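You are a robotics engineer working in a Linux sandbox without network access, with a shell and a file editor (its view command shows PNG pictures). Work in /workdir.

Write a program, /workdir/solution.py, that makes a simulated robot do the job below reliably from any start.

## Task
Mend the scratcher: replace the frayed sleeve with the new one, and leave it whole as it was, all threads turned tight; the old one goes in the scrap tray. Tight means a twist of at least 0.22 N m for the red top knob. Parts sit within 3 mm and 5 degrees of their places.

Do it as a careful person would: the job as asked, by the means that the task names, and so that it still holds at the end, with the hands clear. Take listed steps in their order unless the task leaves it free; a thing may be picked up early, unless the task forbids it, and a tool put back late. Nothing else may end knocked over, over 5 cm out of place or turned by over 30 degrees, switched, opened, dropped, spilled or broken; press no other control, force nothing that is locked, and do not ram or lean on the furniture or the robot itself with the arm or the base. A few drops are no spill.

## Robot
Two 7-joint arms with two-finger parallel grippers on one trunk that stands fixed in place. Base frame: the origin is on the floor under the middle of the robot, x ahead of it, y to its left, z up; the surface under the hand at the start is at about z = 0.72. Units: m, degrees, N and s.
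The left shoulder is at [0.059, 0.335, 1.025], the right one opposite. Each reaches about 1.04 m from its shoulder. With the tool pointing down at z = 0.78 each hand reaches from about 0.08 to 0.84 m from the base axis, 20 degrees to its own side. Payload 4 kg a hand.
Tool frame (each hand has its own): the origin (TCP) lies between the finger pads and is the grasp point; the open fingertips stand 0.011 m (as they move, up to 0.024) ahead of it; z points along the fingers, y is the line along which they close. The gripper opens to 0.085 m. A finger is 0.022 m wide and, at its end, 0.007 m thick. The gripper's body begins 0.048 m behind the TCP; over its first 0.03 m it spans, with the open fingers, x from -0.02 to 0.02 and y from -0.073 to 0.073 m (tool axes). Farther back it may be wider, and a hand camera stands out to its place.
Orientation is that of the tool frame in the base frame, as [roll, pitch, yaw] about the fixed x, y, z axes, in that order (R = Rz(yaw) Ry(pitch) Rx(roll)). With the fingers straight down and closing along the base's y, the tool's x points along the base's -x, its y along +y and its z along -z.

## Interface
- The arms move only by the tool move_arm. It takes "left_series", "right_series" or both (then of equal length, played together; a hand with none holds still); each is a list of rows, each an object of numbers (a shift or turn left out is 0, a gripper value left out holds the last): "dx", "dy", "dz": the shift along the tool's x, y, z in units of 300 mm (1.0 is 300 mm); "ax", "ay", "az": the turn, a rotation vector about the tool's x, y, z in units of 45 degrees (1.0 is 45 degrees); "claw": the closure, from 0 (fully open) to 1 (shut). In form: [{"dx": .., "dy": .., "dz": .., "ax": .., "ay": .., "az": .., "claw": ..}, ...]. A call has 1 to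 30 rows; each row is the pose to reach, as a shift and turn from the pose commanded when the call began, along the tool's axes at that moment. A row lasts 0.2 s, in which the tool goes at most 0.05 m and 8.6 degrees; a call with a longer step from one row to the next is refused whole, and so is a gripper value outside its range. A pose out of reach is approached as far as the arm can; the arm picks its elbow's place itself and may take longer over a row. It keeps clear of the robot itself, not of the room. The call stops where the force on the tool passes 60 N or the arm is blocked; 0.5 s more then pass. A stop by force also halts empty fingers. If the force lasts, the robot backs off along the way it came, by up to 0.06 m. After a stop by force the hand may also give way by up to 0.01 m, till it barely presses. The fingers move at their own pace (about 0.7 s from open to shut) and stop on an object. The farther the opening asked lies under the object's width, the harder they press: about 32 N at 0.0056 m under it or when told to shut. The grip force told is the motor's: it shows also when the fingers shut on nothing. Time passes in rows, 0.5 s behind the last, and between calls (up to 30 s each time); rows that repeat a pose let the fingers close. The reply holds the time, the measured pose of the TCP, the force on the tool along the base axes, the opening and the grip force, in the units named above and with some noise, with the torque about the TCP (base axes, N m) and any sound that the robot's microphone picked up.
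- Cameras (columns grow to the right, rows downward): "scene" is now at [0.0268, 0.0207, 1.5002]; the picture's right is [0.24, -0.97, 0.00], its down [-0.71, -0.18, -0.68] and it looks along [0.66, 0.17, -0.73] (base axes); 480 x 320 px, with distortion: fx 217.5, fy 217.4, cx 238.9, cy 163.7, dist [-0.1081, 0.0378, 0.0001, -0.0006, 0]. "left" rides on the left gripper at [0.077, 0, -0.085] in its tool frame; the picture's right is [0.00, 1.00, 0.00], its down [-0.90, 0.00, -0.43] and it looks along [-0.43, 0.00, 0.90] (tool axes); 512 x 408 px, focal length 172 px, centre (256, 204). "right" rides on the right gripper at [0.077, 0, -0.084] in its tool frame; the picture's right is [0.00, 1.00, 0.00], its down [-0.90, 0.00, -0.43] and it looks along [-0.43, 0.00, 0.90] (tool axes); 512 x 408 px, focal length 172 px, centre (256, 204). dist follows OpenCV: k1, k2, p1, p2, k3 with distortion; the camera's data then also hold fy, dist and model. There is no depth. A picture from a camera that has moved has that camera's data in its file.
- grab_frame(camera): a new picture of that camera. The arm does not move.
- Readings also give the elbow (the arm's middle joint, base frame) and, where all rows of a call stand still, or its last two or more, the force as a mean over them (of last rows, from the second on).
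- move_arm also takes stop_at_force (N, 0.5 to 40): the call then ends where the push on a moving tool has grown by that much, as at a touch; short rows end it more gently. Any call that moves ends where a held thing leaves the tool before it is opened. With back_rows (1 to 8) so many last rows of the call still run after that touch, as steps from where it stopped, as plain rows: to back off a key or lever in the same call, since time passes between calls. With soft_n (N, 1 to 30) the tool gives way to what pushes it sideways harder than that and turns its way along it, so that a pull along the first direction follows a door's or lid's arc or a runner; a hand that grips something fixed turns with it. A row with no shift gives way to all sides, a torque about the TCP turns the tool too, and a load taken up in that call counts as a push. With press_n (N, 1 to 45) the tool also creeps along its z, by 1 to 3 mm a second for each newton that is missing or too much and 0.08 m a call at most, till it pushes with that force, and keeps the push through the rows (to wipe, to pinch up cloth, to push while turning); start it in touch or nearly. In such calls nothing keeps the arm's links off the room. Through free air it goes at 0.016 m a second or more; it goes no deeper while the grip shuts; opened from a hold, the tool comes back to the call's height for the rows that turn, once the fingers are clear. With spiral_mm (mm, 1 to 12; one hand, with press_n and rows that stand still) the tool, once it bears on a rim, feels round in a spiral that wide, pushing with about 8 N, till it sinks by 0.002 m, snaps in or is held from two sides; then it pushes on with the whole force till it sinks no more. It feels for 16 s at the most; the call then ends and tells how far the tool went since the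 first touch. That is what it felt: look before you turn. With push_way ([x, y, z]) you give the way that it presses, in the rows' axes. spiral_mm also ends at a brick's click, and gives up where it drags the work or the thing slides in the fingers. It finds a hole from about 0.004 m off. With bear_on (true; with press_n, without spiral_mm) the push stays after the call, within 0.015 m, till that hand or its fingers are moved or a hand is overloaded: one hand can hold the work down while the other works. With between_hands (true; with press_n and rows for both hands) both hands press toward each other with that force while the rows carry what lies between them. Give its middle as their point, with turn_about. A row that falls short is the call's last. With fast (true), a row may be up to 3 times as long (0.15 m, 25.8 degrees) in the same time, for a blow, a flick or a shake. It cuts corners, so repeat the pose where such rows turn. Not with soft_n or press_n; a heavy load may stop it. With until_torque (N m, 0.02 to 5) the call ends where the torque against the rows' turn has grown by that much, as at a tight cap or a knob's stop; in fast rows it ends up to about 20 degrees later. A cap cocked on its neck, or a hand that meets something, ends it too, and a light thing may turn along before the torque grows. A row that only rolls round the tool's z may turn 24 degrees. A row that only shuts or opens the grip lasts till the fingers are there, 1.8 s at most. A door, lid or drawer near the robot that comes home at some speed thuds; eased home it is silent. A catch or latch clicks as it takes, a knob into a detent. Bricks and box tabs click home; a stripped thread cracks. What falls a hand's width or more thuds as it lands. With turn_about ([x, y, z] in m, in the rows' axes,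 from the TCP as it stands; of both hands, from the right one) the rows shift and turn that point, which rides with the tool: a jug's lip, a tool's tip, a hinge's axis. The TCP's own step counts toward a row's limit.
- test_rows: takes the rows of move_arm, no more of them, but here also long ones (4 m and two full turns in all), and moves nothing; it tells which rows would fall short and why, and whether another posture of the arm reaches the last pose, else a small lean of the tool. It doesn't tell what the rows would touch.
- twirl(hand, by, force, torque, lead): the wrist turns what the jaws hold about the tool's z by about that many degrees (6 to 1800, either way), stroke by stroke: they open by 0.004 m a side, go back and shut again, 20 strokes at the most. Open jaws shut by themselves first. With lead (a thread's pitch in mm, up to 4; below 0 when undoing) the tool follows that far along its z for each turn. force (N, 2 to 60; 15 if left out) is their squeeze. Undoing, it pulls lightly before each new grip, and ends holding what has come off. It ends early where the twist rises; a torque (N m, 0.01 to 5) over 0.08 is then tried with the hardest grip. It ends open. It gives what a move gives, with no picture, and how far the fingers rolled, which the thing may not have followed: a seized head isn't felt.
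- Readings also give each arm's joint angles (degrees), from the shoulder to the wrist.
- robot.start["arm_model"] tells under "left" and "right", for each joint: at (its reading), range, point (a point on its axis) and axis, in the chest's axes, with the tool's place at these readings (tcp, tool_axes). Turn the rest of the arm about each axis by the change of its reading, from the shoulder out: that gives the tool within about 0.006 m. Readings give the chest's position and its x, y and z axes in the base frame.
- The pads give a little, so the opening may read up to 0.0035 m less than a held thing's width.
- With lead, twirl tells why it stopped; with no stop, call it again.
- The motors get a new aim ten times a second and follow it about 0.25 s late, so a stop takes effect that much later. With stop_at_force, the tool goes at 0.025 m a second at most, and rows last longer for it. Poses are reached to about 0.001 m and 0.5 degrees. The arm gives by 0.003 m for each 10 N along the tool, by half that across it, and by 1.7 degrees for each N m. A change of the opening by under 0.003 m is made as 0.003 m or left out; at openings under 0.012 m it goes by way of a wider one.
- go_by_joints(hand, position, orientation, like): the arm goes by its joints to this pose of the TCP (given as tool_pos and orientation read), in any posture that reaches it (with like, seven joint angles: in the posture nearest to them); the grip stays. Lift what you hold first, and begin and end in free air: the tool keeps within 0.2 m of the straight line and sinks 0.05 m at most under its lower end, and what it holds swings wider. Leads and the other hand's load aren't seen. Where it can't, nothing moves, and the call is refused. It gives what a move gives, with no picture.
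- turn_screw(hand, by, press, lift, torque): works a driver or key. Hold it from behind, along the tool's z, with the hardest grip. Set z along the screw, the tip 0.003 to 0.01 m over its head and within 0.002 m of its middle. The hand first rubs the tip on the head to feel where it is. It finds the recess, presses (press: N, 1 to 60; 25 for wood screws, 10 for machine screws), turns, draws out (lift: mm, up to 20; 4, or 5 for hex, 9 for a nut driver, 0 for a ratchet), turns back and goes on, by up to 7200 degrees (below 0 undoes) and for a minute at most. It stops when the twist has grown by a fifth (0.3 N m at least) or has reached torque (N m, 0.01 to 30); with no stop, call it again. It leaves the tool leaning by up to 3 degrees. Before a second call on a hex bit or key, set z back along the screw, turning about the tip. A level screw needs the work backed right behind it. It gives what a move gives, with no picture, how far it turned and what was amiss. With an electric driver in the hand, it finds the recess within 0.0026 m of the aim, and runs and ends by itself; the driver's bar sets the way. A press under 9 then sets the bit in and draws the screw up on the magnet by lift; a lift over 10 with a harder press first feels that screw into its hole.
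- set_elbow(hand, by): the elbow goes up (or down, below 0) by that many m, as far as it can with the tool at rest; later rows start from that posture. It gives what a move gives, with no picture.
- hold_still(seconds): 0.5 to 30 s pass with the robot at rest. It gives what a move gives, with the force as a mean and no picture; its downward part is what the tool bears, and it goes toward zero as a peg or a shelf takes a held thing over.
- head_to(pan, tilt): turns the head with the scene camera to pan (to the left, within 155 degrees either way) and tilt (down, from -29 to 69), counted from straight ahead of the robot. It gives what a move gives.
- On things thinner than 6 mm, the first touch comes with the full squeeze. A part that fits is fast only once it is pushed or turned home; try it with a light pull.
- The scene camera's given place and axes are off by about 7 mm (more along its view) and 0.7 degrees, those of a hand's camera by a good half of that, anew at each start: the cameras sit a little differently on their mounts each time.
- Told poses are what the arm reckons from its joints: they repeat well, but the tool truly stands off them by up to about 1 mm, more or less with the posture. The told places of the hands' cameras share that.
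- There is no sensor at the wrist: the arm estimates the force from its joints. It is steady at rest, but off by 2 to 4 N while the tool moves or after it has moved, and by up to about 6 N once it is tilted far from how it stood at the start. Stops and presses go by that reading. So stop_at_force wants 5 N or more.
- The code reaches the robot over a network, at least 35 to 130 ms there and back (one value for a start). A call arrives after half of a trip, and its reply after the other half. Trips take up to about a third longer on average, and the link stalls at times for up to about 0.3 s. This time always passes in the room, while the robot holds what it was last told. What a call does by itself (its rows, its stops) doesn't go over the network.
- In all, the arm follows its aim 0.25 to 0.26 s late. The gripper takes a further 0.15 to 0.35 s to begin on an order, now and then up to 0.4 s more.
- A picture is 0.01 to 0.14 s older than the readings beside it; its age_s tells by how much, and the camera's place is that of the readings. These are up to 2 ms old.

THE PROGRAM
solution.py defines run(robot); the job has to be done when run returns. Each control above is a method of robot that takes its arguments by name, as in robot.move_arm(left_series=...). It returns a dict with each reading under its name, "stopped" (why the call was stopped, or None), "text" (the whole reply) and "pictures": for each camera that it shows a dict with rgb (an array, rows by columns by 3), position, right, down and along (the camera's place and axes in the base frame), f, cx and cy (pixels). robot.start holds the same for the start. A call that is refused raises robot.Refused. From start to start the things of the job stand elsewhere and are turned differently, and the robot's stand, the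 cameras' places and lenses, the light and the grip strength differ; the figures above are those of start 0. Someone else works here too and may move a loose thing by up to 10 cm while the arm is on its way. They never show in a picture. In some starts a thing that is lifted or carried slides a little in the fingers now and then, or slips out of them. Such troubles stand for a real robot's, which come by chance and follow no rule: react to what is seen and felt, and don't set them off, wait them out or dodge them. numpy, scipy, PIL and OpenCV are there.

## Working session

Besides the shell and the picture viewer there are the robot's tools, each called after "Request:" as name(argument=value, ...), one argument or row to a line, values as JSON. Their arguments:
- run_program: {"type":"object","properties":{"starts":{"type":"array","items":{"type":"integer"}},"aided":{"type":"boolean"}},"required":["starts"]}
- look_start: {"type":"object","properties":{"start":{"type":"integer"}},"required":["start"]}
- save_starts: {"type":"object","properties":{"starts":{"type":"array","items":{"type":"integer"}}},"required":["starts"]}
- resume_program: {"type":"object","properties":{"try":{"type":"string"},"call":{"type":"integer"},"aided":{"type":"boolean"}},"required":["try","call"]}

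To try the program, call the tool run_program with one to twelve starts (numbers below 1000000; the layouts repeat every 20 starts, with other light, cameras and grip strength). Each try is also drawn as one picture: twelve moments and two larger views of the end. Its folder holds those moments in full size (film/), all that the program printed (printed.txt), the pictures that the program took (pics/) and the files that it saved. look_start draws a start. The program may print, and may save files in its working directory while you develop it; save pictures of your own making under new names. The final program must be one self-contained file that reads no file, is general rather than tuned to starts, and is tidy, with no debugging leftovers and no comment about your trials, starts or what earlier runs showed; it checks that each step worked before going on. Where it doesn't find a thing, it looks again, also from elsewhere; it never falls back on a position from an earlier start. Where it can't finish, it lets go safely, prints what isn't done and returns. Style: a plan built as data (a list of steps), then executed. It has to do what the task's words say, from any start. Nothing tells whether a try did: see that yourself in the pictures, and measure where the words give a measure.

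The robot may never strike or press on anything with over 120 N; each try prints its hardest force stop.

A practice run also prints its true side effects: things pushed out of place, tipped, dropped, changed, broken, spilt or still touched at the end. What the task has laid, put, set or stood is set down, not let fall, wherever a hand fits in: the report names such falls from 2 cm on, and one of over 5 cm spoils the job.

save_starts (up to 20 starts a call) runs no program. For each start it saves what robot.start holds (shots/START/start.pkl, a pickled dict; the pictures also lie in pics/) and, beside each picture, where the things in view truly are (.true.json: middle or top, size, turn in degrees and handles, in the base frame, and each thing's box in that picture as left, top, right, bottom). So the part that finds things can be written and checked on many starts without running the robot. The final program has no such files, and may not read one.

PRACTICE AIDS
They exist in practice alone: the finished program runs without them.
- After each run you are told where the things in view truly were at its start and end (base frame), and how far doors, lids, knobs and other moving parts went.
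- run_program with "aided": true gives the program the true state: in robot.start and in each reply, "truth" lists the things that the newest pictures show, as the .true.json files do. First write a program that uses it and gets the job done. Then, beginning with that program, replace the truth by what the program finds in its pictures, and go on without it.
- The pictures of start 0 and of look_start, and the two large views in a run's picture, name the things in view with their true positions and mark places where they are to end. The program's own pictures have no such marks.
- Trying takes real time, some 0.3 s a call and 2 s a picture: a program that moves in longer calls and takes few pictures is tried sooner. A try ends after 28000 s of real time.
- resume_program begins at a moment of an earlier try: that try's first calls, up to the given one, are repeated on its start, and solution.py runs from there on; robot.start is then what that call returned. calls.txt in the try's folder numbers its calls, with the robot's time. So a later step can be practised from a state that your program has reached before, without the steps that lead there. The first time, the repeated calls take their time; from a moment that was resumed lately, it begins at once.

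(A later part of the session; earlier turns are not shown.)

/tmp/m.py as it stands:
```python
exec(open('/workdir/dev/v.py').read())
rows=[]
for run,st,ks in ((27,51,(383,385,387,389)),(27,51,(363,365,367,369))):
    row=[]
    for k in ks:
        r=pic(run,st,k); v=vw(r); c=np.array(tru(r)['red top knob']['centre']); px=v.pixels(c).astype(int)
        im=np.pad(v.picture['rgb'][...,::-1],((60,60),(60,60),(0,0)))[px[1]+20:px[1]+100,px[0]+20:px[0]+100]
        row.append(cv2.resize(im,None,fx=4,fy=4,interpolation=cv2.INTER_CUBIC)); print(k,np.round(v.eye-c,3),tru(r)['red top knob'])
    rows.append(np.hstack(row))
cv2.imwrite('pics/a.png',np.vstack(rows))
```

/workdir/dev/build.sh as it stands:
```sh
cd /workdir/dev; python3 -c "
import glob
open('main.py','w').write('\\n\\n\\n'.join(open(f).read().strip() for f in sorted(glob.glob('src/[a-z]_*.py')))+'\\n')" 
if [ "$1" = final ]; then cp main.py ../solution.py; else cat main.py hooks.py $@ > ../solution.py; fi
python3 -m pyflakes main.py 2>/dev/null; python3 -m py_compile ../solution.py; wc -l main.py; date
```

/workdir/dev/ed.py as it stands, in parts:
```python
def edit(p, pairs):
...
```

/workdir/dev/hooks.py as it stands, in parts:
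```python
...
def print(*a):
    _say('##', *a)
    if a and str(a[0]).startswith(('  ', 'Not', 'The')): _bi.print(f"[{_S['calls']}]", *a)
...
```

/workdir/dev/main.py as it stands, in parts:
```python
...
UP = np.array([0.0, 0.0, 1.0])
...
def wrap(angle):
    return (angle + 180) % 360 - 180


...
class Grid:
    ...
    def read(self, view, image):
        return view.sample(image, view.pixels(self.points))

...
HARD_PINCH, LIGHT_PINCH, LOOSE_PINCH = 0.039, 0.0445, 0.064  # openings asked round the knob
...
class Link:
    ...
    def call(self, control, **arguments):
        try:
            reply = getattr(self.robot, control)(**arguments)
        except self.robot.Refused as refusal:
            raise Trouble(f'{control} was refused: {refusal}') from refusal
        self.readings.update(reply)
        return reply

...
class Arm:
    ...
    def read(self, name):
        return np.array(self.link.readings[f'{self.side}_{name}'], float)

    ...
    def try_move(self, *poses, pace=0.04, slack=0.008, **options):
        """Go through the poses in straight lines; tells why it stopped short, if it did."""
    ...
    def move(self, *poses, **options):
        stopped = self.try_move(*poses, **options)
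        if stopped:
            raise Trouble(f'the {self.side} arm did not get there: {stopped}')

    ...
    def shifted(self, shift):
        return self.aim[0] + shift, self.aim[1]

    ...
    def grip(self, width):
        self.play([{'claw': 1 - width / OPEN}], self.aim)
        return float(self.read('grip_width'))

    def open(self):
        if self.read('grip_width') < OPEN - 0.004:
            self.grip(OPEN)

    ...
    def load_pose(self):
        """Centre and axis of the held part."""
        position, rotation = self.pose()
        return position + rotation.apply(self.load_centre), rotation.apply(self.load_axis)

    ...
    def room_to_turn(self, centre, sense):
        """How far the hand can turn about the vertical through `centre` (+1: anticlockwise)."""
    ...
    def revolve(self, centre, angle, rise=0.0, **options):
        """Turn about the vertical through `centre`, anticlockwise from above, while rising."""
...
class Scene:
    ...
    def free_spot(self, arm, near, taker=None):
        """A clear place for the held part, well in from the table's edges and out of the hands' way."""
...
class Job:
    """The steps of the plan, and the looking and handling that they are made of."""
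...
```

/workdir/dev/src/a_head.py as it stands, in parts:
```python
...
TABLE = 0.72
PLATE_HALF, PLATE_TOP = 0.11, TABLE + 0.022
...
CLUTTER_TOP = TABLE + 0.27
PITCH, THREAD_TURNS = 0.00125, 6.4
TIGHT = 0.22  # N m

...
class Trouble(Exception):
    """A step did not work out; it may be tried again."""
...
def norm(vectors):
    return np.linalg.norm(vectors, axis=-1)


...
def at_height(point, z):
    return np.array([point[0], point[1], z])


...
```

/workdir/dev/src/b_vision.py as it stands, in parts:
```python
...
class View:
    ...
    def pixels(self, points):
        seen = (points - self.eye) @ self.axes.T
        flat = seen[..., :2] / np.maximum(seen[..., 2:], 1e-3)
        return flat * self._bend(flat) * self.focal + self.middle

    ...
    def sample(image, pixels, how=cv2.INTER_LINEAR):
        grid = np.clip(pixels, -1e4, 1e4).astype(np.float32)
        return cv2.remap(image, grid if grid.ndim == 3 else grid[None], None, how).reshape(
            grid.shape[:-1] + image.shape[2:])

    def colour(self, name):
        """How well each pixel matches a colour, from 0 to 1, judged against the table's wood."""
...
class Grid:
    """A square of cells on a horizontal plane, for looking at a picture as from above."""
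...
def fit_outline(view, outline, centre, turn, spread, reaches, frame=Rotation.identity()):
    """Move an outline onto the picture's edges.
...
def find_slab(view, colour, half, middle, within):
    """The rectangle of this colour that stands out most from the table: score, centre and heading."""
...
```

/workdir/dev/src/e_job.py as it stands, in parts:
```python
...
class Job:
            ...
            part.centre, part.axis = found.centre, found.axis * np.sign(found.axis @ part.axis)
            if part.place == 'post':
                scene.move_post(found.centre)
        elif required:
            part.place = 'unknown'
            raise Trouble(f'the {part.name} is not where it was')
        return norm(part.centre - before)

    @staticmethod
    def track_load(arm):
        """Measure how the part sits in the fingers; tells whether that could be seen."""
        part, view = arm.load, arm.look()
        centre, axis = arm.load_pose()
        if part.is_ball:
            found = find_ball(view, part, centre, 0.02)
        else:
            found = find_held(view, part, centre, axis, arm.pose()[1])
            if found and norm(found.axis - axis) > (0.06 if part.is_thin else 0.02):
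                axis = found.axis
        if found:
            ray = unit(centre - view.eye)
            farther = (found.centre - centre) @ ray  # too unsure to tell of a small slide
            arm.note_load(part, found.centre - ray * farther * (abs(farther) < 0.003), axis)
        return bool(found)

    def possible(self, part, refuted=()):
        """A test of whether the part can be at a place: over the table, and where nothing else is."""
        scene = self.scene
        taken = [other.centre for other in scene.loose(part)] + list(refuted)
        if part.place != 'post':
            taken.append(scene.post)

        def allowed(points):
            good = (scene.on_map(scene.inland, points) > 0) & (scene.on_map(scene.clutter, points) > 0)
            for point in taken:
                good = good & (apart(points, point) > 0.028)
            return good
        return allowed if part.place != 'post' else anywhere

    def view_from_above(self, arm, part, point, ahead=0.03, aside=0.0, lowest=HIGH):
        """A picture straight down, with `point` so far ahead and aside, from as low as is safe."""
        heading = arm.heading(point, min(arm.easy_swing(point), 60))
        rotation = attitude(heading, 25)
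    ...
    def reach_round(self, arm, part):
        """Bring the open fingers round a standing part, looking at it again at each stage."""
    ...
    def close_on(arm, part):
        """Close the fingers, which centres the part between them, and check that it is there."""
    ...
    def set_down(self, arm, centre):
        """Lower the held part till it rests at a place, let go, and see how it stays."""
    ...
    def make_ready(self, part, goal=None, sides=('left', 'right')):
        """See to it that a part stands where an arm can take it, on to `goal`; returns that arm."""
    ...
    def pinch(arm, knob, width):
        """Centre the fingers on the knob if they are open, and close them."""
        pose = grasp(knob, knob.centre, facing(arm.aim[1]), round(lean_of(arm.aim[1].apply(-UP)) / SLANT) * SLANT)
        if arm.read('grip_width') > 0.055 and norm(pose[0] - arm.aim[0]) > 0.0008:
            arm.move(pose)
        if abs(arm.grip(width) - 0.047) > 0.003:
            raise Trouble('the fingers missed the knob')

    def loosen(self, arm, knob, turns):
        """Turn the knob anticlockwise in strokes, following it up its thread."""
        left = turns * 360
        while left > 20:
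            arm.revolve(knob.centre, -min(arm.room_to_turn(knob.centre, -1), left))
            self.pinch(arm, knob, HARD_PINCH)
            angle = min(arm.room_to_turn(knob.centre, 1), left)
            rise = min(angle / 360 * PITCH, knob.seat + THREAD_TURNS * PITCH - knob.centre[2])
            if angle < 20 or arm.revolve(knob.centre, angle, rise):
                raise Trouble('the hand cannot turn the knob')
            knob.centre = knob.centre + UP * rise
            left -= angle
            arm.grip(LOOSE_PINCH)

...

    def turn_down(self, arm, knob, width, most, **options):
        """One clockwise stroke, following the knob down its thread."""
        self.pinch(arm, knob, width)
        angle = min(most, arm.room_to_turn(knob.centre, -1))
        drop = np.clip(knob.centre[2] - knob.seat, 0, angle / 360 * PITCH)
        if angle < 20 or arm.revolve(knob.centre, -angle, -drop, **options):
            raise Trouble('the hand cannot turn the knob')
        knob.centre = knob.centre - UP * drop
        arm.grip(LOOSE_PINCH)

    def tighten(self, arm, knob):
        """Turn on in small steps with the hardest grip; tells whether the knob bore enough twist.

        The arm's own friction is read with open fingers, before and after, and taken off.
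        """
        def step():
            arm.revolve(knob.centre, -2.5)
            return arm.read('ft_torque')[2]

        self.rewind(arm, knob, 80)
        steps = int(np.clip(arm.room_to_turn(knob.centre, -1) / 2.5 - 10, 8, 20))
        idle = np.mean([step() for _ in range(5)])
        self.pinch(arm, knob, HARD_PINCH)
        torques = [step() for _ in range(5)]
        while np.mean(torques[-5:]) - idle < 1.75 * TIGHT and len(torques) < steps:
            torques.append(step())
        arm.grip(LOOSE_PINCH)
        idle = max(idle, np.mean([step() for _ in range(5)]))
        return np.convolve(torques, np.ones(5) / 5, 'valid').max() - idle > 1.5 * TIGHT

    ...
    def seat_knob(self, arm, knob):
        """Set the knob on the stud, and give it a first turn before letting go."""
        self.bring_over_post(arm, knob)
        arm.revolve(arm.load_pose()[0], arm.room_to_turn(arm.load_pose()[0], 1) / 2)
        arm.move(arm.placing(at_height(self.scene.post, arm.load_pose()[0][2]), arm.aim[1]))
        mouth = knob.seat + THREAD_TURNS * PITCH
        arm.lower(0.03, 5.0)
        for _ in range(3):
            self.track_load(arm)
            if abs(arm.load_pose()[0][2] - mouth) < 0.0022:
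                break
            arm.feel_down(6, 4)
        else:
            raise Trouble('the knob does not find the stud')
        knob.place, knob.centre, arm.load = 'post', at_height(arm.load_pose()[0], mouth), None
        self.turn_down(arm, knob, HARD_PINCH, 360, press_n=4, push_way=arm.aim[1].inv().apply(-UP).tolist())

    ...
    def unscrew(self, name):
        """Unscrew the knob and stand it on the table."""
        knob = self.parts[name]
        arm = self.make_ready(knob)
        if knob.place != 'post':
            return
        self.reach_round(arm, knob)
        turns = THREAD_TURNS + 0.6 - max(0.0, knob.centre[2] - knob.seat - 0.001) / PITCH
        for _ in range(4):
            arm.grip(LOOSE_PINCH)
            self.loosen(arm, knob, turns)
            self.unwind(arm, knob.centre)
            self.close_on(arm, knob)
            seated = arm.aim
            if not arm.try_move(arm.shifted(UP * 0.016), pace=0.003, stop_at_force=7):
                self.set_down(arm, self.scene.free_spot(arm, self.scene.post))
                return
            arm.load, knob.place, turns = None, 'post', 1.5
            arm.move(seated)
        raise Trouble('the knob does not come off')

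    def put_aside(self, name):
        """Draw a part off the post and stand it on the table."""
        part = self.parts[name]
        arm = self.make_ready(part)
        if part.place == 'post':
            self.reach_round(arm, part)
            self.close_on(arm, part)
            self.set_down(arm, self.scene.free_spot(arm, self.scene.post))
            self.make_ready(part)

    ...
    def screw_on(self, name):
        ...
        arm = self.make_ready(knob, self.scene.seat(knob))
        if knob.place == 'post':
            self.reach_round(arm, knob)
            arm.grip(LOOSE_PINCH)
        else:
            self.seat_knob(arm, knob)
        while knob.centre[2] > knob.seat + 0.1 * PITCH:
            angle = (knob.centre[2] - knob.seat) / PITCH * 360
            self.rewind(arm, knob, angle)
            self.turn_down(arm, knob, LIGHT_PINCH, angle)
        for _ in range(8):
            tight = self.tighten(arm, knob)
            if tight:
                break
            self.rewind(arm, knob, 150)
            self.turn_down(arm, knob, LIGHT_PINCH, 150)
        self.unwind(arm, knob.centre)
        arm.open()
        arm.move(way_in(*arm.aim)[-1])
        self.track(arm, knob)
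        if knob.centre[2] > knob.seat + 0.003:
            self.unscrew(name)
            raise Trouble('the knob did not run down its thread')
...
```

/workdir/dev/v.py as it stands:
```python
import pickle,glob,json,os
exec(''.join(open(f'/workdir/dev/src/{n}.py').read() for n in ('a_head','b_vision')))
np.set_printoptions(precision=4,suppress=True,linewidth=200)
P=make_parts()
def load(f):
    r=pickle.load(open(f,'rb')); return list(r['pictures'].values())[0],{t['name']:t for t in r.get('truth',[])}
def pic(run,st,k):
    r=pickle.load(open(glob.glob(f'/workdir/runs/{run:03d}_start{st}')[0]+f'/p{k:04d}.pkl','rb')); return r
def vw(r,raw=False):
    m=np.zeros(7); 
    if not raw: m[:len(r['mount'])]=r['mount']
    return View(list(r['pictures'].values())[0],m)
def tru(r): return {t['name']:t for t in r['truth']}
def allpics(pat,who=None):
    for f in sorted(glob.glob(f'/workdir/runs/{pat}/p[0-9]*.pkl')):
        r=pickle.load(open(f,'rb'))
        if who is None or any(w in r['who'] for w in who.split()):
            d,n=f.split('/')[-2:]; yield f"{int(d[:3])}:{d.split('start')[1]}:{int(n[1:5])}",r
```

View /workdir/pics/a.png

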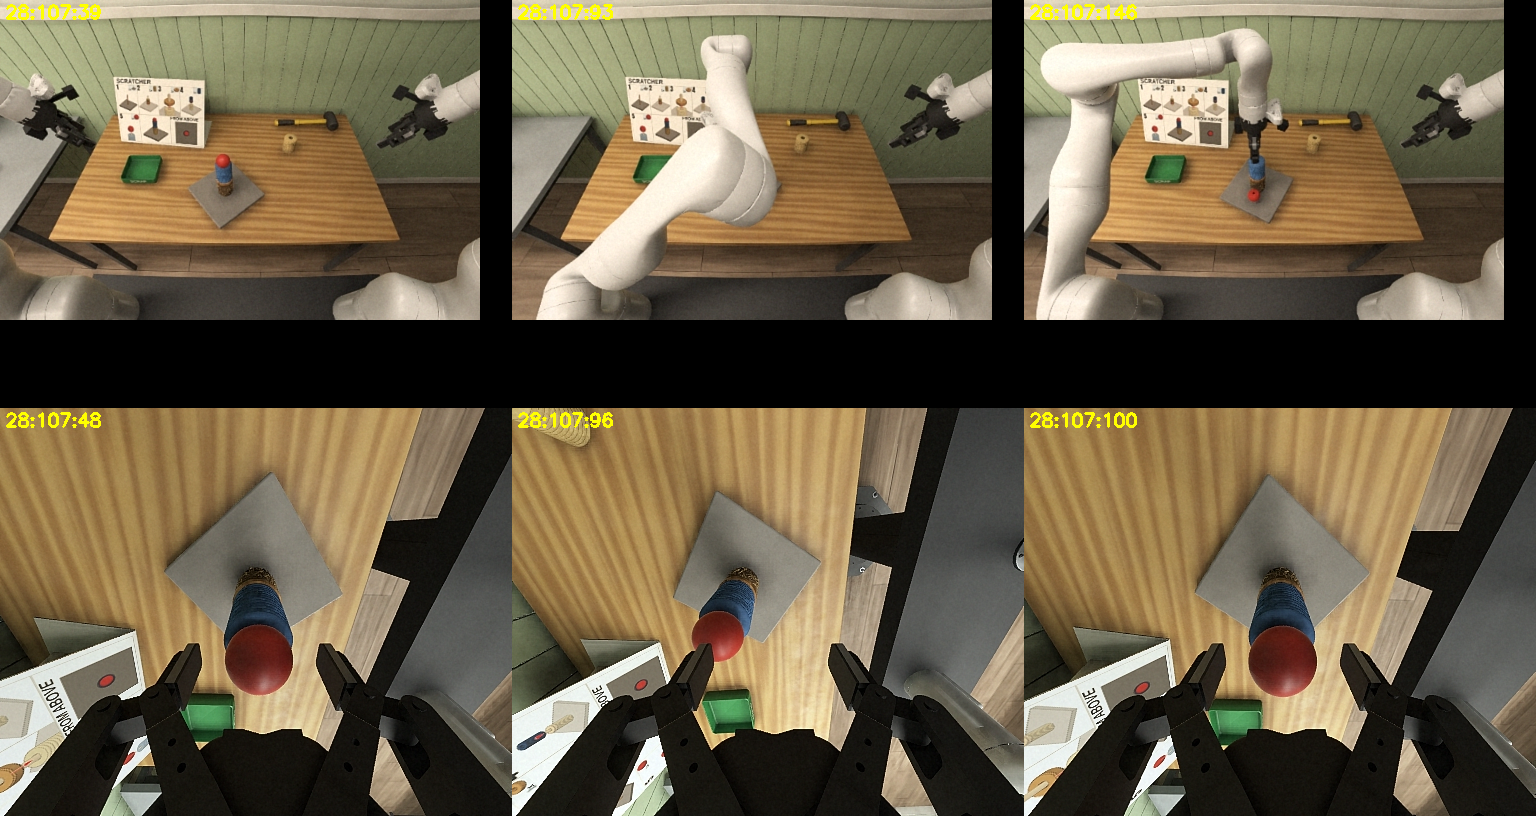

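```bash
cd /workdir && cat > solution.py <<'E'
import numpy as np
def show(r):
    for t in r.get('truth', []):
        if 'knob' in t['name'] or 'base' in t['name'] or 'blue' in t['name']:
            print({k: v for k, v in t.items() if k not in ('box', 'size', 'handles', 'boxes')})
def run(robot):
    print(robot.start['text'][:1500])
    r = robot.grab_frame(camera='left'); show(r)
E
```

```text
(no output)
```

Request:
resume_program(
  try="028_start107",
  call=89,
  aided=true,
)

```text
start 107: the program ran to its end; ended at 220 s after 1 calls; force stops 0; side effects: claw knob is still touched; picture: runs/029_start107/film.png
truly, at the start (base frame, m): scratcher base middle [0.482, 0.044, 0.822], turned -50.0 degrees; new sleeve middle [0.718, -0.237, 0.759], turned 133.0 degrees; wooden collar middle [0.482, 0.044, 0.827], turned -50.0 degrees; blue sleeve middle [0.482, 0.044, 0.873], turned -50.0 degrees; red top knob middle [0.482, 0.044, 0.932], turned -50.0 degrees; frayed sleeve middle [0.482, 0.044, 0.781], turned -50.0 degrees; claw scrap top [0.59, 0.41, 0.724], turned -90.0 degrees; scrap tray middle [0.59, 0.41, 0.737], turned -90.0 degrees
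truly, at the end (base frame, m): scratcher base middle [0.481, 0.044, 0.822], turned -50.0 degrees; new sleeve middle [0.718, -0.237, 0.759], turned 133.0 degrees; wooden collar middle [0.481, 0.044, 0.827], turned -50.0 degrees; blue sleeve middle [0.481, 0.044, 0.873], turned -50.0 degrees; red top knob middle [0.481, 0.044, 0.939], turned -64.0 degrees; frayed sleeve middle [0.481, 0.044, 0.781], turned -50.0 degrees; claw scrap top [0.59, 0.41, 0.724], turned -90.0 degrees; scrap tray middle [0.59, 0.41, 0.737], turned -90.0 degrees
time: 219.9
left_tool_pos: [0.4826, 0.0437, 0.9433]
left_orientation: [179.8, 0.0, 165.4]
left_contact_force: [3.1, 1.5, 0.3]
left_mean force: [2.16, 1.06, 0.27]
left_ft_torque: [-0.09, -0.05, 0.06]
left_grip_width: 0.0467
left_grasp_force: 27.3
left_joint angles: [-1.0, 67.1, -96.5, 80.3, 68.3, 99.9, 112.1]
left_elbow: [0.445, 0.349, 1.1939]
right_tool_pos: [0.4498, -0.42, 1.0808]
right_orientation: [-179.8, -24.8, 44.8]
right_contact_force: [-0.5, 0.2, 0.3]
right_mean force: [-0.56, 0.26, 0.4]
right_ft_torque: [-0.05, -0.18, 0.07]
right_grip_width: 0.0851
right_grasp_force: 0.0
right_joint angles: [-20.5, 6.1, 12.5, 99.1, -27.0, 71.6, 85.5]
right_elbow: [0.101, -0.3509, 1.4433]
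left joints allow a turn about the tool's z of: [60.0, -360.0]
chest position: [0.0001, 0.0003, 1.0249]
chest axes: [[1.0, 0.0, -0.0001], [0.0, 1.0, -0.0001], [0.0001, 0.0001, 1.0]]
head pan, tilt: [-0.1, 52.1]
{'name': 'scratcher base', 'centre': [0.481, 0.044, 0.822], 'yaw': -50.0, 'tilt': 0, 'foot_top_z': [0.72, 0.924]}
{'name': 'blue sleeve', 'centre': [0.481, 0.044, 0.873], 'yaw': -50.0, 'tilt': 0, 'foot_top_z': [0.834, 0.912]}
{'name': 'red top knob', 'centre': [0.481, 0.044, 0.939], 'yaw': -64.0, 'tilt': 0, 'foot_top_z': [0.919, 0.959]}
```

Request:
resume_program(
  try="028_start107",
  call=90,
  aided=true,
)

```text
start 107: the program ran to its end; ended at 226 s after 1 calls; force stops 0; side effects: claw knob is still touched; picture: runs/030_start107/film.png
truly, at the start (base frame, m): scratcher base middle [0.482, 0.044, 0.822], turned -50.0 degrees; new sleeve middle [0.718, -0.237, 0.759], turned 133.0 degrees; wooden collar middle [0.482, 0.044, 0.827], turned -50.0 degrees; blue sleeve middle [0.482, 0.044, 0.873], turned -50.0 degrees; red top knob middle [0.482, 0.044, 0.932], turned -50.0 degrees; frayed sleeve middle [0.482, 0.044, 0.781], turned -50.0 degrees; claw scrap top [0.59, 0.41, 0.724], turned -90.0 degrees; scrap tray middle [0.59, 0.41, 0.737], turned -90.0 degrees
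truly, at the end (base frame, m): scratcher base middle [0.493, 0.018, 0.822], turned -36.0 degrees; new sleeve middle [0.718, -0.237, 0.759], turned 133.0 degrees; wooden collar middle [0.493, 0.018, 0.827], turned -36.0 degrees; blue sleeve middle [0.493, 0.018, 0.873], turned -36.0 degrees; red top knob middle [0.493, 0.018, 0.939], turned -52.0 degrees; frayed sleeve middle [0.493, 0.018, 0.781], turned -36.0 degrees; claw scrap top [0.59, 0.41, 0.724], turned -90.0 degrees; scrap tray middle [0.59, 0.41, 0.737], turned -90.0 degrees
time: 225.5
left_tool_pos: [0.4799, 0.0412, 0.9449]
left_orientation: [179.9, -0.1, 125.6]
left_contact_force: [-1.4, 0.2, -0.4]
left_ft_torque: [0.04, 0.06, 0.02]
left_grip_width: 0.0395
left_grasp_force: 0.4
left_joint angles: [73.2, 52.2, 80.8, 83.7, -51.3, 86.6, -119.5]
left_elbow: [0.1679, 0.0111, 1.278]
right_tool_pos: [0.4499, -0.4198, 1.0806]
right_orientation: [-179.8, -24.8, 44.8]
right_contact_force: [0.4, -0.4, 1.9]
right_ft_torque: [-0.08, -0.12, -0.03]
right_grip_width: 0.0851
right_grasp_force: 0.1
right_joint angles: [-20.5, 6.1, 12.5, 99.1, -27.0, 71.6, 85.5]
right_elbow: [0.1011, -0.3511, 1.443]
left joints allow a turn about the tool's z of: [360.0, -60.0]
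chest position: [-0.0, 0.0002, 1.0249]
chest axes: [[1.0, 0.0, 0.0001], [0.0, 1.0, 0.0], [-0.0001, 0.0, 1.0]]
head pan, tilt: [-0.1, 52.1]
stopped in row 14 (left hand): the held thing left the tool; the commanded pose is now the measured one
{'name': 'scratcher base', 'centre': [0.493, 0.018, 0.822], 'yaw': -36.0, 'tilt': 0, 'foot_top_z': [0.72, 0.924]}
{'name': 'blue sleeve', 'centre': [0.493, 0.018, 0.873], 'yaw': -36.0, 'tilt': 0, 'foot_top_z': [0.834, 0.912]}
{'name': 'red top knob', 'centre': [0.493, 0.018, 0.939], 'yaw': -52.0, 'tilt': 0, 'foot_top_z': [0.919, 0.959]}
```

```bash
cd /workdir && for d in runs/0[0-2]*; do [ -f $d/log.txt ] || continue; n=$(grep -c "mv unscrew . [0-9]* .*" $d/log.txt); s=$(grep "mv unscrew" $d/log.txt | grep -c "stopped"); [ $n -gt 0 ] && echo -n "$(basename $d | sed 's/_start/:/'):$s/$n "; done; echo; grep -h "mv unscrew" runs/028_*/log.txt | sed 's/J \[.*ez/ez/' | cut -c1-170
```

```text
021:1:0/1 021:12:0/1 021:19:0/1 021:4:0/1 021:5:0/1 021:6:0/1 021:7:0/1 021:8:0/1 022:10:0/1 022:11:0/1 022:13:0/1 022:14:0/1 022:15:0/1 022:21:0/1 022:23:0/1 022:6:0/1 023:10:0/1 023:11:0/1 023:13:0/1 023:14:0/1 023:15:0/1 023:16:0/1 023:17:0/1 023:18:0/1 023:6:0/1 023:9:0/1 025:20:0/1 025:22:0/1 025:24:0/1 025:25:0/1 025:26:0/1 025:27:0/1 025:28:0/1 025:29:0/1 025:32:0/1 025:33:0/1 026:20:0/1 026:22:0/1 026:24:0/1 026:26:0/1 026:32:0/1 026:33:0/1 026:41:0/1 026:43:0/1 026:45:0/1 026:47:0/1 027:20:0/1 027:24:0/1 027:33:0/1 027:41:0/1 027:48:0/1 027:49:0/1 027:50:0/1 027:51:0/1 027:54:0/1 027:55:0/1 028:100:0/1 028:101:0/1 028:102:0/1 028:103:0/1 028:104:0/1 028:105:0/1 028:106:0/1 028:107:3/6 028:108:0/1 028:109:0/1 028:110:0/1 028:111:0/1 
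[79 203s]  mv unscrew l 6 [0.6551, 0.1046, 0.9585] F [0.2, 1.0, -0.5] Tz -0.03 w 0.0475 42.1 ez 1.25  
[78 200s]  mv unscrew r 6 [0.5868, -0.153, 0.9587] F [-1.8, -0.9, -1.0] Tz -0.01 w 0.0463 32.7 ez 1.36  
[83 214s]  mv unscrew r 6 [0.5948, -0.0371, 0.9591] F [0.4, 0.4, -3.7] Tz -0.03 w 0.0467 21.1 ez 1.32  
[84 206s]  mv unscrew r 6 [0.5512, -0.1031, 0.9587] F [-0.3, 0.2, -0.8] Tz -0.07 w 0.0476 43.4 ez 1.37  
[84 208s]  mv unscrew r 6 [0.5346, -0.0841, 0.9591] F [0.6, -0.1, -0.4] Tz -0.33 w 0.0475 19.2 ez 1.37  
[77 201s]  mv unscrew r 6 [0.6473, -0.077, 0.9588] F [-1.5, -1.1, -0.8] Tz -0.21 w 0.0472 39.0 ez 1.29  
[88 215s]  mv unscrew r 6 [0.5541, -0.1123, 0.9587] F [-0.9, 0.9, -1.4] Tz 0.06 w 0.0472 24.8 ez 1.37  
[85 213s]  mv unscrew l 6 [0.4813, 0.0427, 0.9428] F [-0.2, 0.5, -0.6] Tz 0.11 w 0.0471 26.8 ez 1.27 stopped in row 3 (left hand): the force on the tool changed by as muc
[86 214s]  mv unscrew l 1 [0.4813, 0.0427, 0.9428] F [-0.2, 0.6, -0.5] Tz 0.12 w 0.0471 27.1 ez 1.27  
[117 282s]  mv unscrew l 6 [0.4919, 0.0167, 0.9429] F [0.7, -0.5, 0.9] Tz 0.31 w 0.0467 27.4 ez 1.27 stopped in row 3 (left hand): the force on the tool changed by as muc
[118 282s]  mv unscrew l 1 [0.492, 0.0167, 0.9429] F [-1.6, 0.1, 0.9] Tz 0.33 w 0.0467 27.1 ez 1.27  
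[130 313s]  mv unscrew l 6 [0.492, 0.0163, 0.9439] F [-0.8, 0.6, 0.2] Tz 0.1 w 0.046 27.5 ez 1.28 stopped in row 3 (left hand): the force on the tool changed by as much a
[131 314s]  mv unscrew l 1 [0.4921, 0.0161, 0.9437] F [-2.9, 1.5, 1.7] Tz 0.11 w 0.046 26.9 ez 1.28  
[83 202s]  mv unscrew r 6 [0.4864, -0.0455, 0.9591] F [1.5, 0.7, 0.9] Tz -0.07 w 0.0467 35.4 ez 1.38  
[78 191s]  mv unscrew l 6 [0.5946, 0.1361, 0.9592] F [-0.1, 0.3, -1.2] Tz -0.22 w 0.0459 35.2 ez 1.25  
[79 201s]  mv unscrew l 6 [0.6192, 0.1286, 0.9593] F [0.5, 1.0, -1.5] Tz 0.04 w 0.0473 28.7 ez 1.25  
[82 202s]  mv unscrew r 6 [0.569, 0.0004, 0.9587] F [-0.1, -0.1, -0.5] Tz 0.11 w 0.0468 19.7 ez 1.32  
```

```bash
cd /workdir && cat > solution.py <<'E'
import numpy as np
def run(robot):
    r = robot.grab_frame(camera='left')
    for t in r.get('truth', []):
        if 'knob' in t['name']: print(t['centre'], t['yaw'], t['tilt'], robot.start['left_orientation'], robot.start['left_ft_torque'])
E
```

```text
(no output)
```

Request:
resume_program(
  try="028_start107",
  call=73,
  aided=true,
)

```text
start 107: the program ran to its end; ended at 179 s after 1 calls; force stops 0; side effects: claw knob is still touched; picture: runs/031_start107/film.png
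truly, at the start (base frame, m): scratcher base middle [0.482, 0.044, 0.822], turned -50.0 degrees; new sleeve middle [0.718, -0.237, 0.759], turned 133.0 degrees; wooden collar middle [0.482, 0.044, 0.827], turned -50.0 degrees; blue sleeve middle [0.482, 0.044, 0.873], turned -50.0 degrees; red top knob middle [0.482, 0.044, 0.932], turned -50.0 degrees; frayed sleeve middle [0.482, 0.044, 0.781], turned -50.0 degrees; claw scrap top [0.59, 0.41, 0.724], turned -90.0 degrees; scrap tray middle [0.59, 0.41, 0.737], turned -90.0 degrees
truly, at the end (base frame, m): scratcher base middle [0.481, 0.044, 0.822], turned -50.0 degrees; new sleeve middle [0.718, -0.237, 0.759], turned 133.0 degrees; wooden collar middle [0.481, 0.044, 0.827], turned -50.0 degrees; blue sleeve middle [0.481, 0.044, 0.873], turned -50.0 degrees; red top knob middle [0.481, 0.044, 0.938], turned 71.0 degrees; frayed sleeve middle [0.481, 0.044, 0.781], turned -50.0 degrees; claw scrap top [0.59, 0.41, 0.724], turned -90.0 degrees; scrap tray middle [0.59, 0.41, 0.737], turned -90.0 degrees
[0.481, 0.044, 0.938] 71.0 0 [179.9, 0.1, 125.5] [0.02, -0.07, 0.23]
```

Request:
resume_program(
  try="028_start107",
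  call=77,
  aided=true,
)

```text
start 107: the program ran to its end; ended at 193 s after 1 calls; force stops 0; side effects: claw knob is still touched; picture: runs/032_start107/film.png
truly, at the start (base frame, m): scratcher base middle [0.482, 0.044, 0.822], turned -50.0 degrees; new sleeve middle [0.718, -0.237, 0.759], turned 133.0 degrees; wooden collar middle [0.482, 0.044, 0.827], turned -50.0 degrees; blue sleeve middle [0.482, 0.044, 0.873], turned -50.0 degrees; red top knob middle [0.482, 0.044, 0.932], turned -50.0 degrees; frayed sleeve middle [0.482, 0.044, 0.781], turned -50.0 degrees; claw scrap top [0.59, 0.41, 0.724], turned -90.0 degrees; scrap tray middle [0.59, 0.41, 0.737], turned -90.0 degrees
truly, at the end (base frame, m): scratcher base middle [0.481, 0.044, 0.822], turned -50.0 degrees; new sleeve middle [0.718, -0.237, 0.759], turned 133.0 degrees; wooden collar middle [0.481, 0.044, 0.827], turned -50.0 degrees; blue sleeve middle [0.481, 0.044, 0.873], turned -50.0 degrees; red top knob middle [0.482, 0.044, 0.94], turned 31.0 degrees; frayed sleeve middle [0.481, 0.044, 0.781], turned -50.0 degrees; claw scrap top [0.59, 0.41, 0.724], turned -90.0 degrees; scrap tray middle [0.59, 0.41, 0.737], turned -90.0 degrees
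[0.482, 0.044, 0.94] 31.0 0 [179.7, 0.0, 125.5] [-0.16, -0.09, 0.11]
```

Request:
resume_program(
  try="028_start107",
  call=81,
  aided=true,
)

```text
start 107: the program ran to its end; ended at 205 s after 1 calls; force stops 0; side effects: claw knob is still touched; picture: runs/033_start107/film.png
truly, at the start (base frame, m): scratcher base middle [0.482, 0.044, 0.822], turned -50.0 degrees; new sleeve middle [0.718, -0.237, 0.759], turned 133.0 degrees; wooden collar middle [0.482, 0.044, 0.827], turned -50.0 degrees; blue sleeve middle [0.482, 0.044, 0.873], turned -50.0 degrees; red top knob middle [0.482, 0.044, 0.932], turned -50.0 degrees; frayed sleeve middle [0.482, 0.044, 0.781], turned -50.0 degrees; claw scrap top [0.59, 0.41, 0.724], turned -90.0 degrees; scrap tray middle [0.59, 0.41, 0.737], turned -90.0 degrees
truly, at the end (base frame, m): scratcher base middle [0.481, 0.044, 0.822], turned -50.0 degrees; new sleeve middle [0.718, -0.237, 0.759], turned 133.0 degrees; wooden collar middle [0.481, 0.044, 0.827], turned -50.0 degrees; blue sleeve middle [0.481, 0.044, 0.873], turned -50.0 degrees; red top knob middle [0.483, 0.041, 0.942], turned -50.0 degrees; frayed sleeve middle [0.481, 0.044, 0.781], turned -50.0 degrees; claw scrap top [0.59, 0.41, 0.724], turned -90.0 degrees; scrap tray middle [0.59, 0.41, 0.737], turned -90.0 degrees
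[0.483, 0.041, 0.942] -50.0 8 [179.7, -0.1, 125.7] [-0.16, -0.09, 0.14]
```

Request:
resume_program(
  try="028_start107",
  call=84,
  aided=true,
)

```text
start 107: the program ran to its end; ended at 212 s after 1 calls; force stops 0; side effects: claw knob is still touched; picture: runs/034_start107/film.png
truly, at the start (base frame, m): scratcher base middle [0.482, 0.044, 0.822], turned -50.0 degrees; new sleeve middle [0.718, -0.237, 0.759], turned 133.0 degrees; wooden collar middle [0.482, 0.044, 0.827], turned -50.0 degrees; blue sleeve middle [0.482, 0.044, 0.873], turned -50.0 degrees; red top knob middle [0.482, 0.044, 0.932], turned -50.0 degrees; frayed sleeve middle [0.482, 0.044, 0.781], turned -50.0 degrees; claw scrap top [0.59, 0.41, 0.724], turned -90.0 degrees; scrap tray middle [0.59, 0.41, 0.737], turned -90.0 degrees
truly, at the end (base frame, m): scratcher base middle [0.481, 0.044, 0.822], turned -50.0 degrees; new sleeve middle [0.718, -0.237, 0.759], turned 133.0 degrees; wooden collar middle [0.481, 0.044, 0.827], turned -50.0 degrees; blue sleeve middle [0.481, 0.044, 0.873], turned -50.0 degrees; red top knob middle [0.481, 0.044, 0.939], turned -65.0 degrees; frayed sleeve middle [0.481, 0.044, 0.781], turned -50.0 degrees; claw scrap top [0.59, 0.41, 0.724], turned -90.0 degrees; scrap tray middle [0.59, 0.41, 0.737], turned -90.0 degrees
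[0.481, 0.044, 0.939] -65.0 0 [-180.0, 0.1, -88.7] [-0.01, -0.04, 0.08]
```

```bash
cd /workdir && sh dev/build.sh final >/dev/null; cp dev/main.py /tmp/m.py; cat /tmp/m.py > solution.py; cat >> solution.py <<'E'

def run(robot):
    job = Job(robot); arm = job.arms['left']
    def st(tag):
        r = job.link.call('grab_frame', camera='left')
        T = {t['name']: t for t in r['truth']}
        k, b = T['red top knob'], T['scratcher base']
        print(tag, k['centre'], 'rel yaw', wrap(k['yaw'] - b['yaw']), 'tilt', k['tilt'], 'base', b['centre'][:2], b['yaw'], 'F', arm.read('contact_force'), 'Tz', arm.read('ft_torque')[2], arm.read('grip_width'), arm.read('tool_pos'))
    st('start')
    c = arm.aim[0]
    for a in (10, 10, 10, -10, -10, -10, -10, -10, -10, -20, -20, 20, 20, 20, 20, 20, 20):
        arm.revolve(c, a); st(f'turn {a}')
    arm.try_move(arm.shifted(UP * 0.016), pace=0.003, stop_at_force=7); st('pull')
E
```

```text
(no output)
```

Request:
resume_program(
  try="028_start107",
  call=84,
  aided=true,
)

```text
start 107: the program ran to its end; ended at 231 s after 37 calls; force stops 0; side effects: claw knob is still touched; picture: runs/035_start107/film.png
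truly, at the start (base frame, m): scratcher base middle [0.482, 0.044, 0.822], turned -50.0 degrees; new sleeve middle [0.718, -0.237, 0.759], turned 133.0 degrees; wooden collar middle [0.482, 0.044, 0.827], turned -50.0 degrees; blue sleeve middle [0.482, 0.044, 0.873], turned -50.0 degrees; red top knob middle [0.482, 0.044, 0.932], turned -50.0 degrees; frayed sleeve middle [0.482, 0.044, 0.781], turned -50.0 degrees; claw scrap top [0.59, 0.41, 0.724], turned -90.0 degrees; scrap tray middle [0.59, 0.41, 0.737], turned -90.0 degrees
truly, at the end (base frame, m): scratcher base middle [0.481, 0.044, 0.822], turned -50.0 degrees; new sleeve middle [0.718, -0.237, 0.759], turned 133.0 degrees; wooden collar middle [0.481, 0.044, 0.827], turned -50.0 degrees; blue sleeve middle [0.481, 0.044, 0.873], turned -50.0 degrees; red top knob middle [0.48, 0.043, 0.956], turned -42.0 degrees; frayed sleeve middle [0.481, 0.044, 0.781], turned -50.0 degrees; claw scrap top [0.59, 0.41, 0.724], turned -90.0 degrees; scrap tray middle [0.59, 0.41, 0.737], turned -90.0 degrees
 yaw -15.0 tilt 0 base [0.481, 0.044] -50.0 F [-0.3  0.5 -1.5] Tz 0.08 0.0471 [0.4814 0.0426 0.9429]
turn 10 [0.481, 0.044, 0.939] rel yaw -13.0 tilt 0 base [0.481, 0.044] -50.0 F [-0.1 -1.7 -1.6] Tz -0.18 0.0464 [0.4817 0.0427 0.9429]
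turn 10 [0.481, 0.044, 0.939] rel yaw -13.0 tilt 0 base [0.481, 0.044] -50.0 F [ 0.6 -1.  -0.5] Tz -0.47 0.0471 [0.482  0.0423 0.9426]
turn 10 [0.481, 0.044, 0.939] rel yaw -13.0 tilt 0 base [0.481, 0.044] -50.0 F [ 1.2  2.2 -1.5] Tz -0.13 0.0475 [0.482  0.043  0.9425]
turn -10 [0.481, 0.044, 0.939] rel yaw -22.0 tilt 0 base [0.481, 0.044] -50.0 F [ 0.4  2.1 -0.2] Tz 0.07 0.0475 [0.4818 0.0429 0.9425]
turn -10 [0.481, 0.044, 0.939] rel yaw -32.0 tilt 0 base [0.481, 0.044] -50.0 F [0.7 2.  0.2] Tz 0.15 0.0475 [0.4816 0.0429 0.9424]
turn -10 [0.481, 0.044, 0.939] rel yaw -42.0 tilt 0 base [0.481, 0.044] -50.0 F [1.7 1.3 0.8] Tz 0.18 0.0475 [0.4813 0.0428 0.9425]
turn -10 [0.481, 0.044, 0.939] rel yaw -52.0 tilt 0 base [0.481, 0.044] -50.0 F [ 1.9 -0.4 -0.5] Tz 0.16 0.0475 [0.4811 0.0429 0.9424]
turn -10 [0.481, 0.044, 0.939] rel yaw -62.0 tilt 0 base [0.481, 0.044] -50.0 F [1.  1.  1.3] Tz 0.15 0.0475 [0.4809 0.0429 0.9424]
turn -10 [0.481, 0.044, 0.939] rel yaw -72.0 tilt 0 base [0.481, 0.044] -50.0 F [0.2 2.8 1.3] Tz 0.2 0.0475 [0.4809 0.0431 0.9423]
turn -20 [0.481, 0.044, 0.939] rel yaw -92.0 tilt 0 base [0.481, 0.044] -50.0 F [-2.9  2.5  0.2] Tz 0.12 0.0475 [0.4807 0.0433 0.9422]
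turn -20 [0.481, 0.044, 0.939] rel yaw -112.0 tilt 0 base [0.481, 0.044] -50.0 F [-2.4  2.8 -0.1] Tz 0.25 0.0475 [0.4804 0.0436 0.9421]
turn 20 [0.481, 0.044, 0.939] rel yaw -92.0 tilt 0 base [0.481, 0.044] -50.0 F [-3.8  2.9 -0.5] Tz 0.14 0.0475 [0.4807 0.0433 0.9422]
turn 20 [0.481, 0.044, 0.939] rel yaw -72.0 tilt 0 base [0.481, 0.044] -50.0 F [-1.3  2.6  1.4] Tz 0.13 0.0475 [0.481  0.0431 0.9422]
turn 20 [0.481, 0.044, 0.939] rel yaw -52.0 tilt 0 base [0.481, 0.044] -50.0 F [-0.2  0.5 -1.2] Tz 0.2 0.0475 [0.4814 0.043  0.9423]
turn 20 [0.481, 0.044, 0.939] rel yaw -32.0 tilt 0 base [0.481, 0.044] -50.0 F [ 1.9  0.6 -2.3] Tz 0.12 0.0475 [0.4816 0.0429 0.9422]
turn 20 [0.481, 0.044, 0.939] rel yaw -12.0 tilt 0 base [0.481, 0.044] -50.0 F [2.3 3.4 0. ] Tz 0.22 0.0475 [0.4816 0.0428 0.9424]
turn 20 [0.481, 0.044, 0.939] rel yaw 8.0 tilt 0 base [0.481, 0.044] -50.0 F [ 1.3  4.2 -0.1] Tz 0.11 0.0475 [0.4819 0.043  0.9424]
pull [0.48, 0.043, 0.956] rel yaw 8.0 tilt 0 base [0.481, 0.044] -50.0 F [ 0.2  0.7 -1.7] Tz 0.08 0.0475 [0.4818 0.0427 0.9592]
```

```bash
cd /workdir && cat > /tmp/e.py <<'E'
exec(open('dev/ed.py').read())
edit('e_job.py',[
(('    def loosen(self, arm, knob, turns):','    def turn_down('),'''    @staticmethod
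    def rewind(arm, knob, sense, angle):
        """Turn the open hand back, unless it has room to turn this way (+1: anticlockwise) by this angle."""
        if arm.room_to_turn(knob.centre, sense) < angle:
            arm.revolve(knob.centre, -sense * min(arm.room_to_turn(knob.centre, -sense), angle + 2))

    def turn_up(self, arm, knob, most):
        """One anticlockwise stroke, following the knob up its thread; tells the angle and holds on."""
        self.rewind(arm, knob, 1, most)
        self.pinch(arm, knob, HARD_PINCH)
        angle = min(most, arm.room_to_turn(knob.centre, 1))
        rise = np.clip(MOUTH - knob.centre[2], 0, angle / 360 * PITCH)
        if angle < 20 or arm.revolve(knob.centre, angle, rise):
            raise Trouble('the hand cannot turn the knob')
        knob.centre = knob.centre + UP * rise
        return angle

    def pull_off(self, arm, knob):
        """Pull lightly at the knob; tells whether it came off its thread."""
        self.close_on(arm, knob)
        seated = arm.aim
        if arm.try_move(arm.shifted(UP * 0.016), pace=0.003, stop_at_force=7):
            arm.load, knob.place = None, 'post'
            arm.move(seated)
        return knob.place == 'hand'

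'''),
("self.rewind(arm, knob, 80)","self.rewind(arm, knob, -1, 80)"),
("            self.rewind(arm, knob, angle)\n","            self.rewind(arm, knob, -1, angle)\n"),
("self.rewind(arm, knob, 150)","self.rewind(arm, knob, -1, 150)"),
("        mouth = knob.seat + THREAD_TURNS * PITCH\n",""),
("arm.load_pose()[0][2] - mouth)","arm.load_pose()[0][2] - MOUTH)"),
("at_height(arm.load_pose()[0], mouth)","at_height(arm.load_pose()[0], MOUTH)"),
(('        """Unscrew the knob and stand it on the table."""','    def put_aside('),'''        """Unscrew the knob and stand it on the table.

        A loose knob that is let go catches in the thread's mouth until it is turned in a little. So
        near the end a light pull comes before each new grip, and a raised knob is first turned in.
        """
        knob = self.parts[name]
        arm = self.make_ready(knob)
        if knob.place != 'post':
            return
        self.reach_round(arm, knob)
        arm.grip(LOOSE_PINCH)
        if knob.centre[2] > knob.seat + 0.004:
            self.rewind(arm, knob, -1, 110)
            self.turn_down(arm, knob, LIGHT_PINCH, 110)
        left = (MOUTH - knob.centre[2]) / PITCH * 360
        while left > -720:
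            left -= self.turn_up(arm, knob, max(left + 120, 180))
            if left < 360 and self.pull_off(arm, knob):
                self.set_down(arm, self.scene.free_spot(arm, self.scene.post))
                return
            arm.grip(LOOSE_PINCH)
        raise Trouble('the knob does not come off')

'''),
])
edit('a_head.py',[("PITCH, THREAD_TURNS = 0.00125, 6.4\n","PITCH, MOUTH = 0.00125, TABLE + 0.215  # the knob's thread, and the height of its centre where that begins\n")])
E
cat dev/ed.py; python3 /tmp/e.py; grep -n "THREAD_TURNS\|mouth" dev/src/*.py dev/exp_*.py | cut -c1-160
cat > dev/ev_plate2.py <<'E'
exec(open('/workdir/dev/v.py').read())
import sys
out=[]
for name,r in allpics(sys.argv[1]):
    if not any(w in r['who'] for w in ('post_has_moved','survey','see_plate')): continue
    v=vw(r); head='scene' in r['pictures']
    near=r['post'] if r['post'] is not None else np.array([.55,0,0])
    within=0.13 if r['post'] is not None else 0.45
    score, centre, heading = find_slab(v, 'grey', (PLATE_HALF, PLATE_HALF), at_height(near, PLATE_TOP - 0.008), within)
    c, turn, share = fit_outline(v, plate_outline, at_height(centre, PLATE_TOP), Rotation.from_euler('z', heading, degrees=True),(0.02, 0.02, 0, 0, 0, 8), (8, 5, 3, 2))
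    g=Grid(np.zeros(3),0.095,0.005); pts=c+turn.apply(g.offsets.reshape(-1,3))
    t=v.sample(v.tone,v.pixels(pts))-v.wood; grey=v.sample(v.colour('grey'),v.pixels(pts))>0.5
    l=t[grey,2] if grey.sum()>5 else np.zeros(1)
    out.append((name,head,score,share,*np.percentile(l,[20,50,80]),norm((c-near)[:2])))
pickle.dump(out,open('/tmp/pl.pkl','wb'))
for head in (True,False):
    o=[x for x in out if x[1]==head]; a=np.array([x[2:] for x in o]); print(head,len(o)); print(np.percentile(a,[0,2,10,50,90,98,100],axis=0))
    for x in sorted(o,key=lambda x:-x[5])[:8]+sorted(o,key=lambda x:x[3])[:8]: print(x[0],np.round(x[2:],3))
E
python3 dev/ev_plate2.py '02[5-8]_*'
```

```text
def edit(p, pairs):
    p='/workdir/dev/src/'+p; s=open(p).read()
    for a,b in pairs:
        if isinstance(a,tuple):
            i=s.index(a[0]); j=s.index(a[1],i); s=s[:i]+b+s[j:]
        else:
            assert s.count(a)==1,(p,a,s.count(a)); s=s.replace(a,b)
    open(p,'w').write(s)
dev/src/e_job.py:510:        A loose knob that is let go catches in the thread's mouth until it is turned in a little. So
True 372
[[ 0.3182  0.3688 -0.8102 -0.2594 -0.1078  0.0002]
 [ 0.6639  0.4625 -0.2984 -0.1327 -0.0534  0.0026]
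 [ 0.7103  0.5194 -0.2191 -0.0531 -0.005   0.0046]
 [ 0.7883  0.75   -0.1294  0.0032  0.0518  0.0103]
 [ 0.8521  0.9688 -0.0174  0.0586  0.1016  0.062 ]
 [ 0.8826  0.9938  0.0193  0.0931  0.1515  0.1515]
 [ 0.9176  1.      0.3632  0.4774  0.5515  0.2383]]
28:107:93 [0.318 0.431 0.363 0.477 0.552 0.044]
28:110:161 [ 0.833  0.638 -0.008  0.136  0.156  0.003]
27:50:162 [ 0.819  0.85  -0.006  0.134  0.153  0.003]
27:49:275 [0.809 0.706 0.022 0.125 0.148 0.017]
25:29:224 [ 0.855  0.525 -0.006  0.117  0.16   0.009]
28:109:162 [ 0.713  0.512 -0.021  0.101  0.134  0.02 ]
27:50:241 [ 0.744  0.725 -0.089  0.1    0.149  0.003]
27:50:138 [0.829 0.862 0.049 0.096 0.116 0.004]
26:47:253 [0.854 0.369 0.011 0.06  0.09  0.007]
26:47:207 [ 0.851  0.412 -0.016  0.015  0.04   0.007]
27:54:318 [ 0.837  0.425 -0.253  0.06   0.105  0.004]
28:107:93 [0.318 0.431 0.363 0.477 0.552 0.044]
27:51:4 [ 0.764  0.438 -0.187 -0.016  0.031  0.023]
28:105:185 [ 0.836  0.438 -0.166 -0.009  0.041  0.016]
25:27:227 [ 0.869  0.456 -0.052  0.037  0.08   0.009]
26:47:4 [ 0.8    0.462 -0.166  0.003  0.066  0.083]
False 308
[[ 0.366   0.3617 -0.4204 -0.2399 -0.1672  0.0001]
 [ 0.3918  0.4384 -0.362  -0.1814 -0.1258  0.0001]
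 [ 0.4883  0.5091 -0.2906 -0.1482 -0.0934  0.0004]
 [ 0.5727  0.7046 -0.1764 -0.0751 -0.0189  0.0018]
 [ 0.7309  0.8644 -0.0837  0.0184  0.085   0.0047]
 [ 0.7912  0.9536 -0.0457  0.0711  0.1196  0.0218]
 [ 0.8074  0.9775  0.0006  0.0924  0.1278  0.0233]]
26:32:383 [ 0.772  0.756 -0.001  0.092  0.128  0.001]
26:32:356 [0.754 0.694 0.001 0.09  0.127 0.002]
27:33:392 [ 0.796  0.712 -0.07   0.083  0.108  0.001]
27:48:349 [ 0.642  0.694 -0.144  0.08   0.119  0.002]
27:33:475 [ 0.781  0.644 -0.069  0.079  0.108  0.002]
27:33:538 [ 0.786  0.712 -0.066  0.077  0.107  0.001]
27:48:322 [ 0.668  0.675 -0.151  0.072  0.114  0.001]
26:47:489 [ 0.677  0.644 -0.175  0.064  0.122  0.   ]
28:106:227 [ 0.524  0.362 -0.318 -0.112 -0.043  0.003]
28:106:230 [ 0.525  0.378 -0.318 -0.108 -0.042  0.002]
27:55:419 [ 0.617  0.427 -0.223 -0.089 -0.031  0.003]
27:33:242 [ 0.664  0.43  -0.121 -0.063 -0.044  0.002]
28:103:215 [ 0.534  0.433 -0.202 -0.087 -0.034  0.002]
28:106:204 [ 0.648  0.436 -0.181 -0.056 -0.018  0.004]
28:107:323 [ 0.551  0.437 -0.197 -0.093 -0.035  0.001]
27:54:242 [ 0.716  0.447 -0.084  0.01   0.039  0.003]
```

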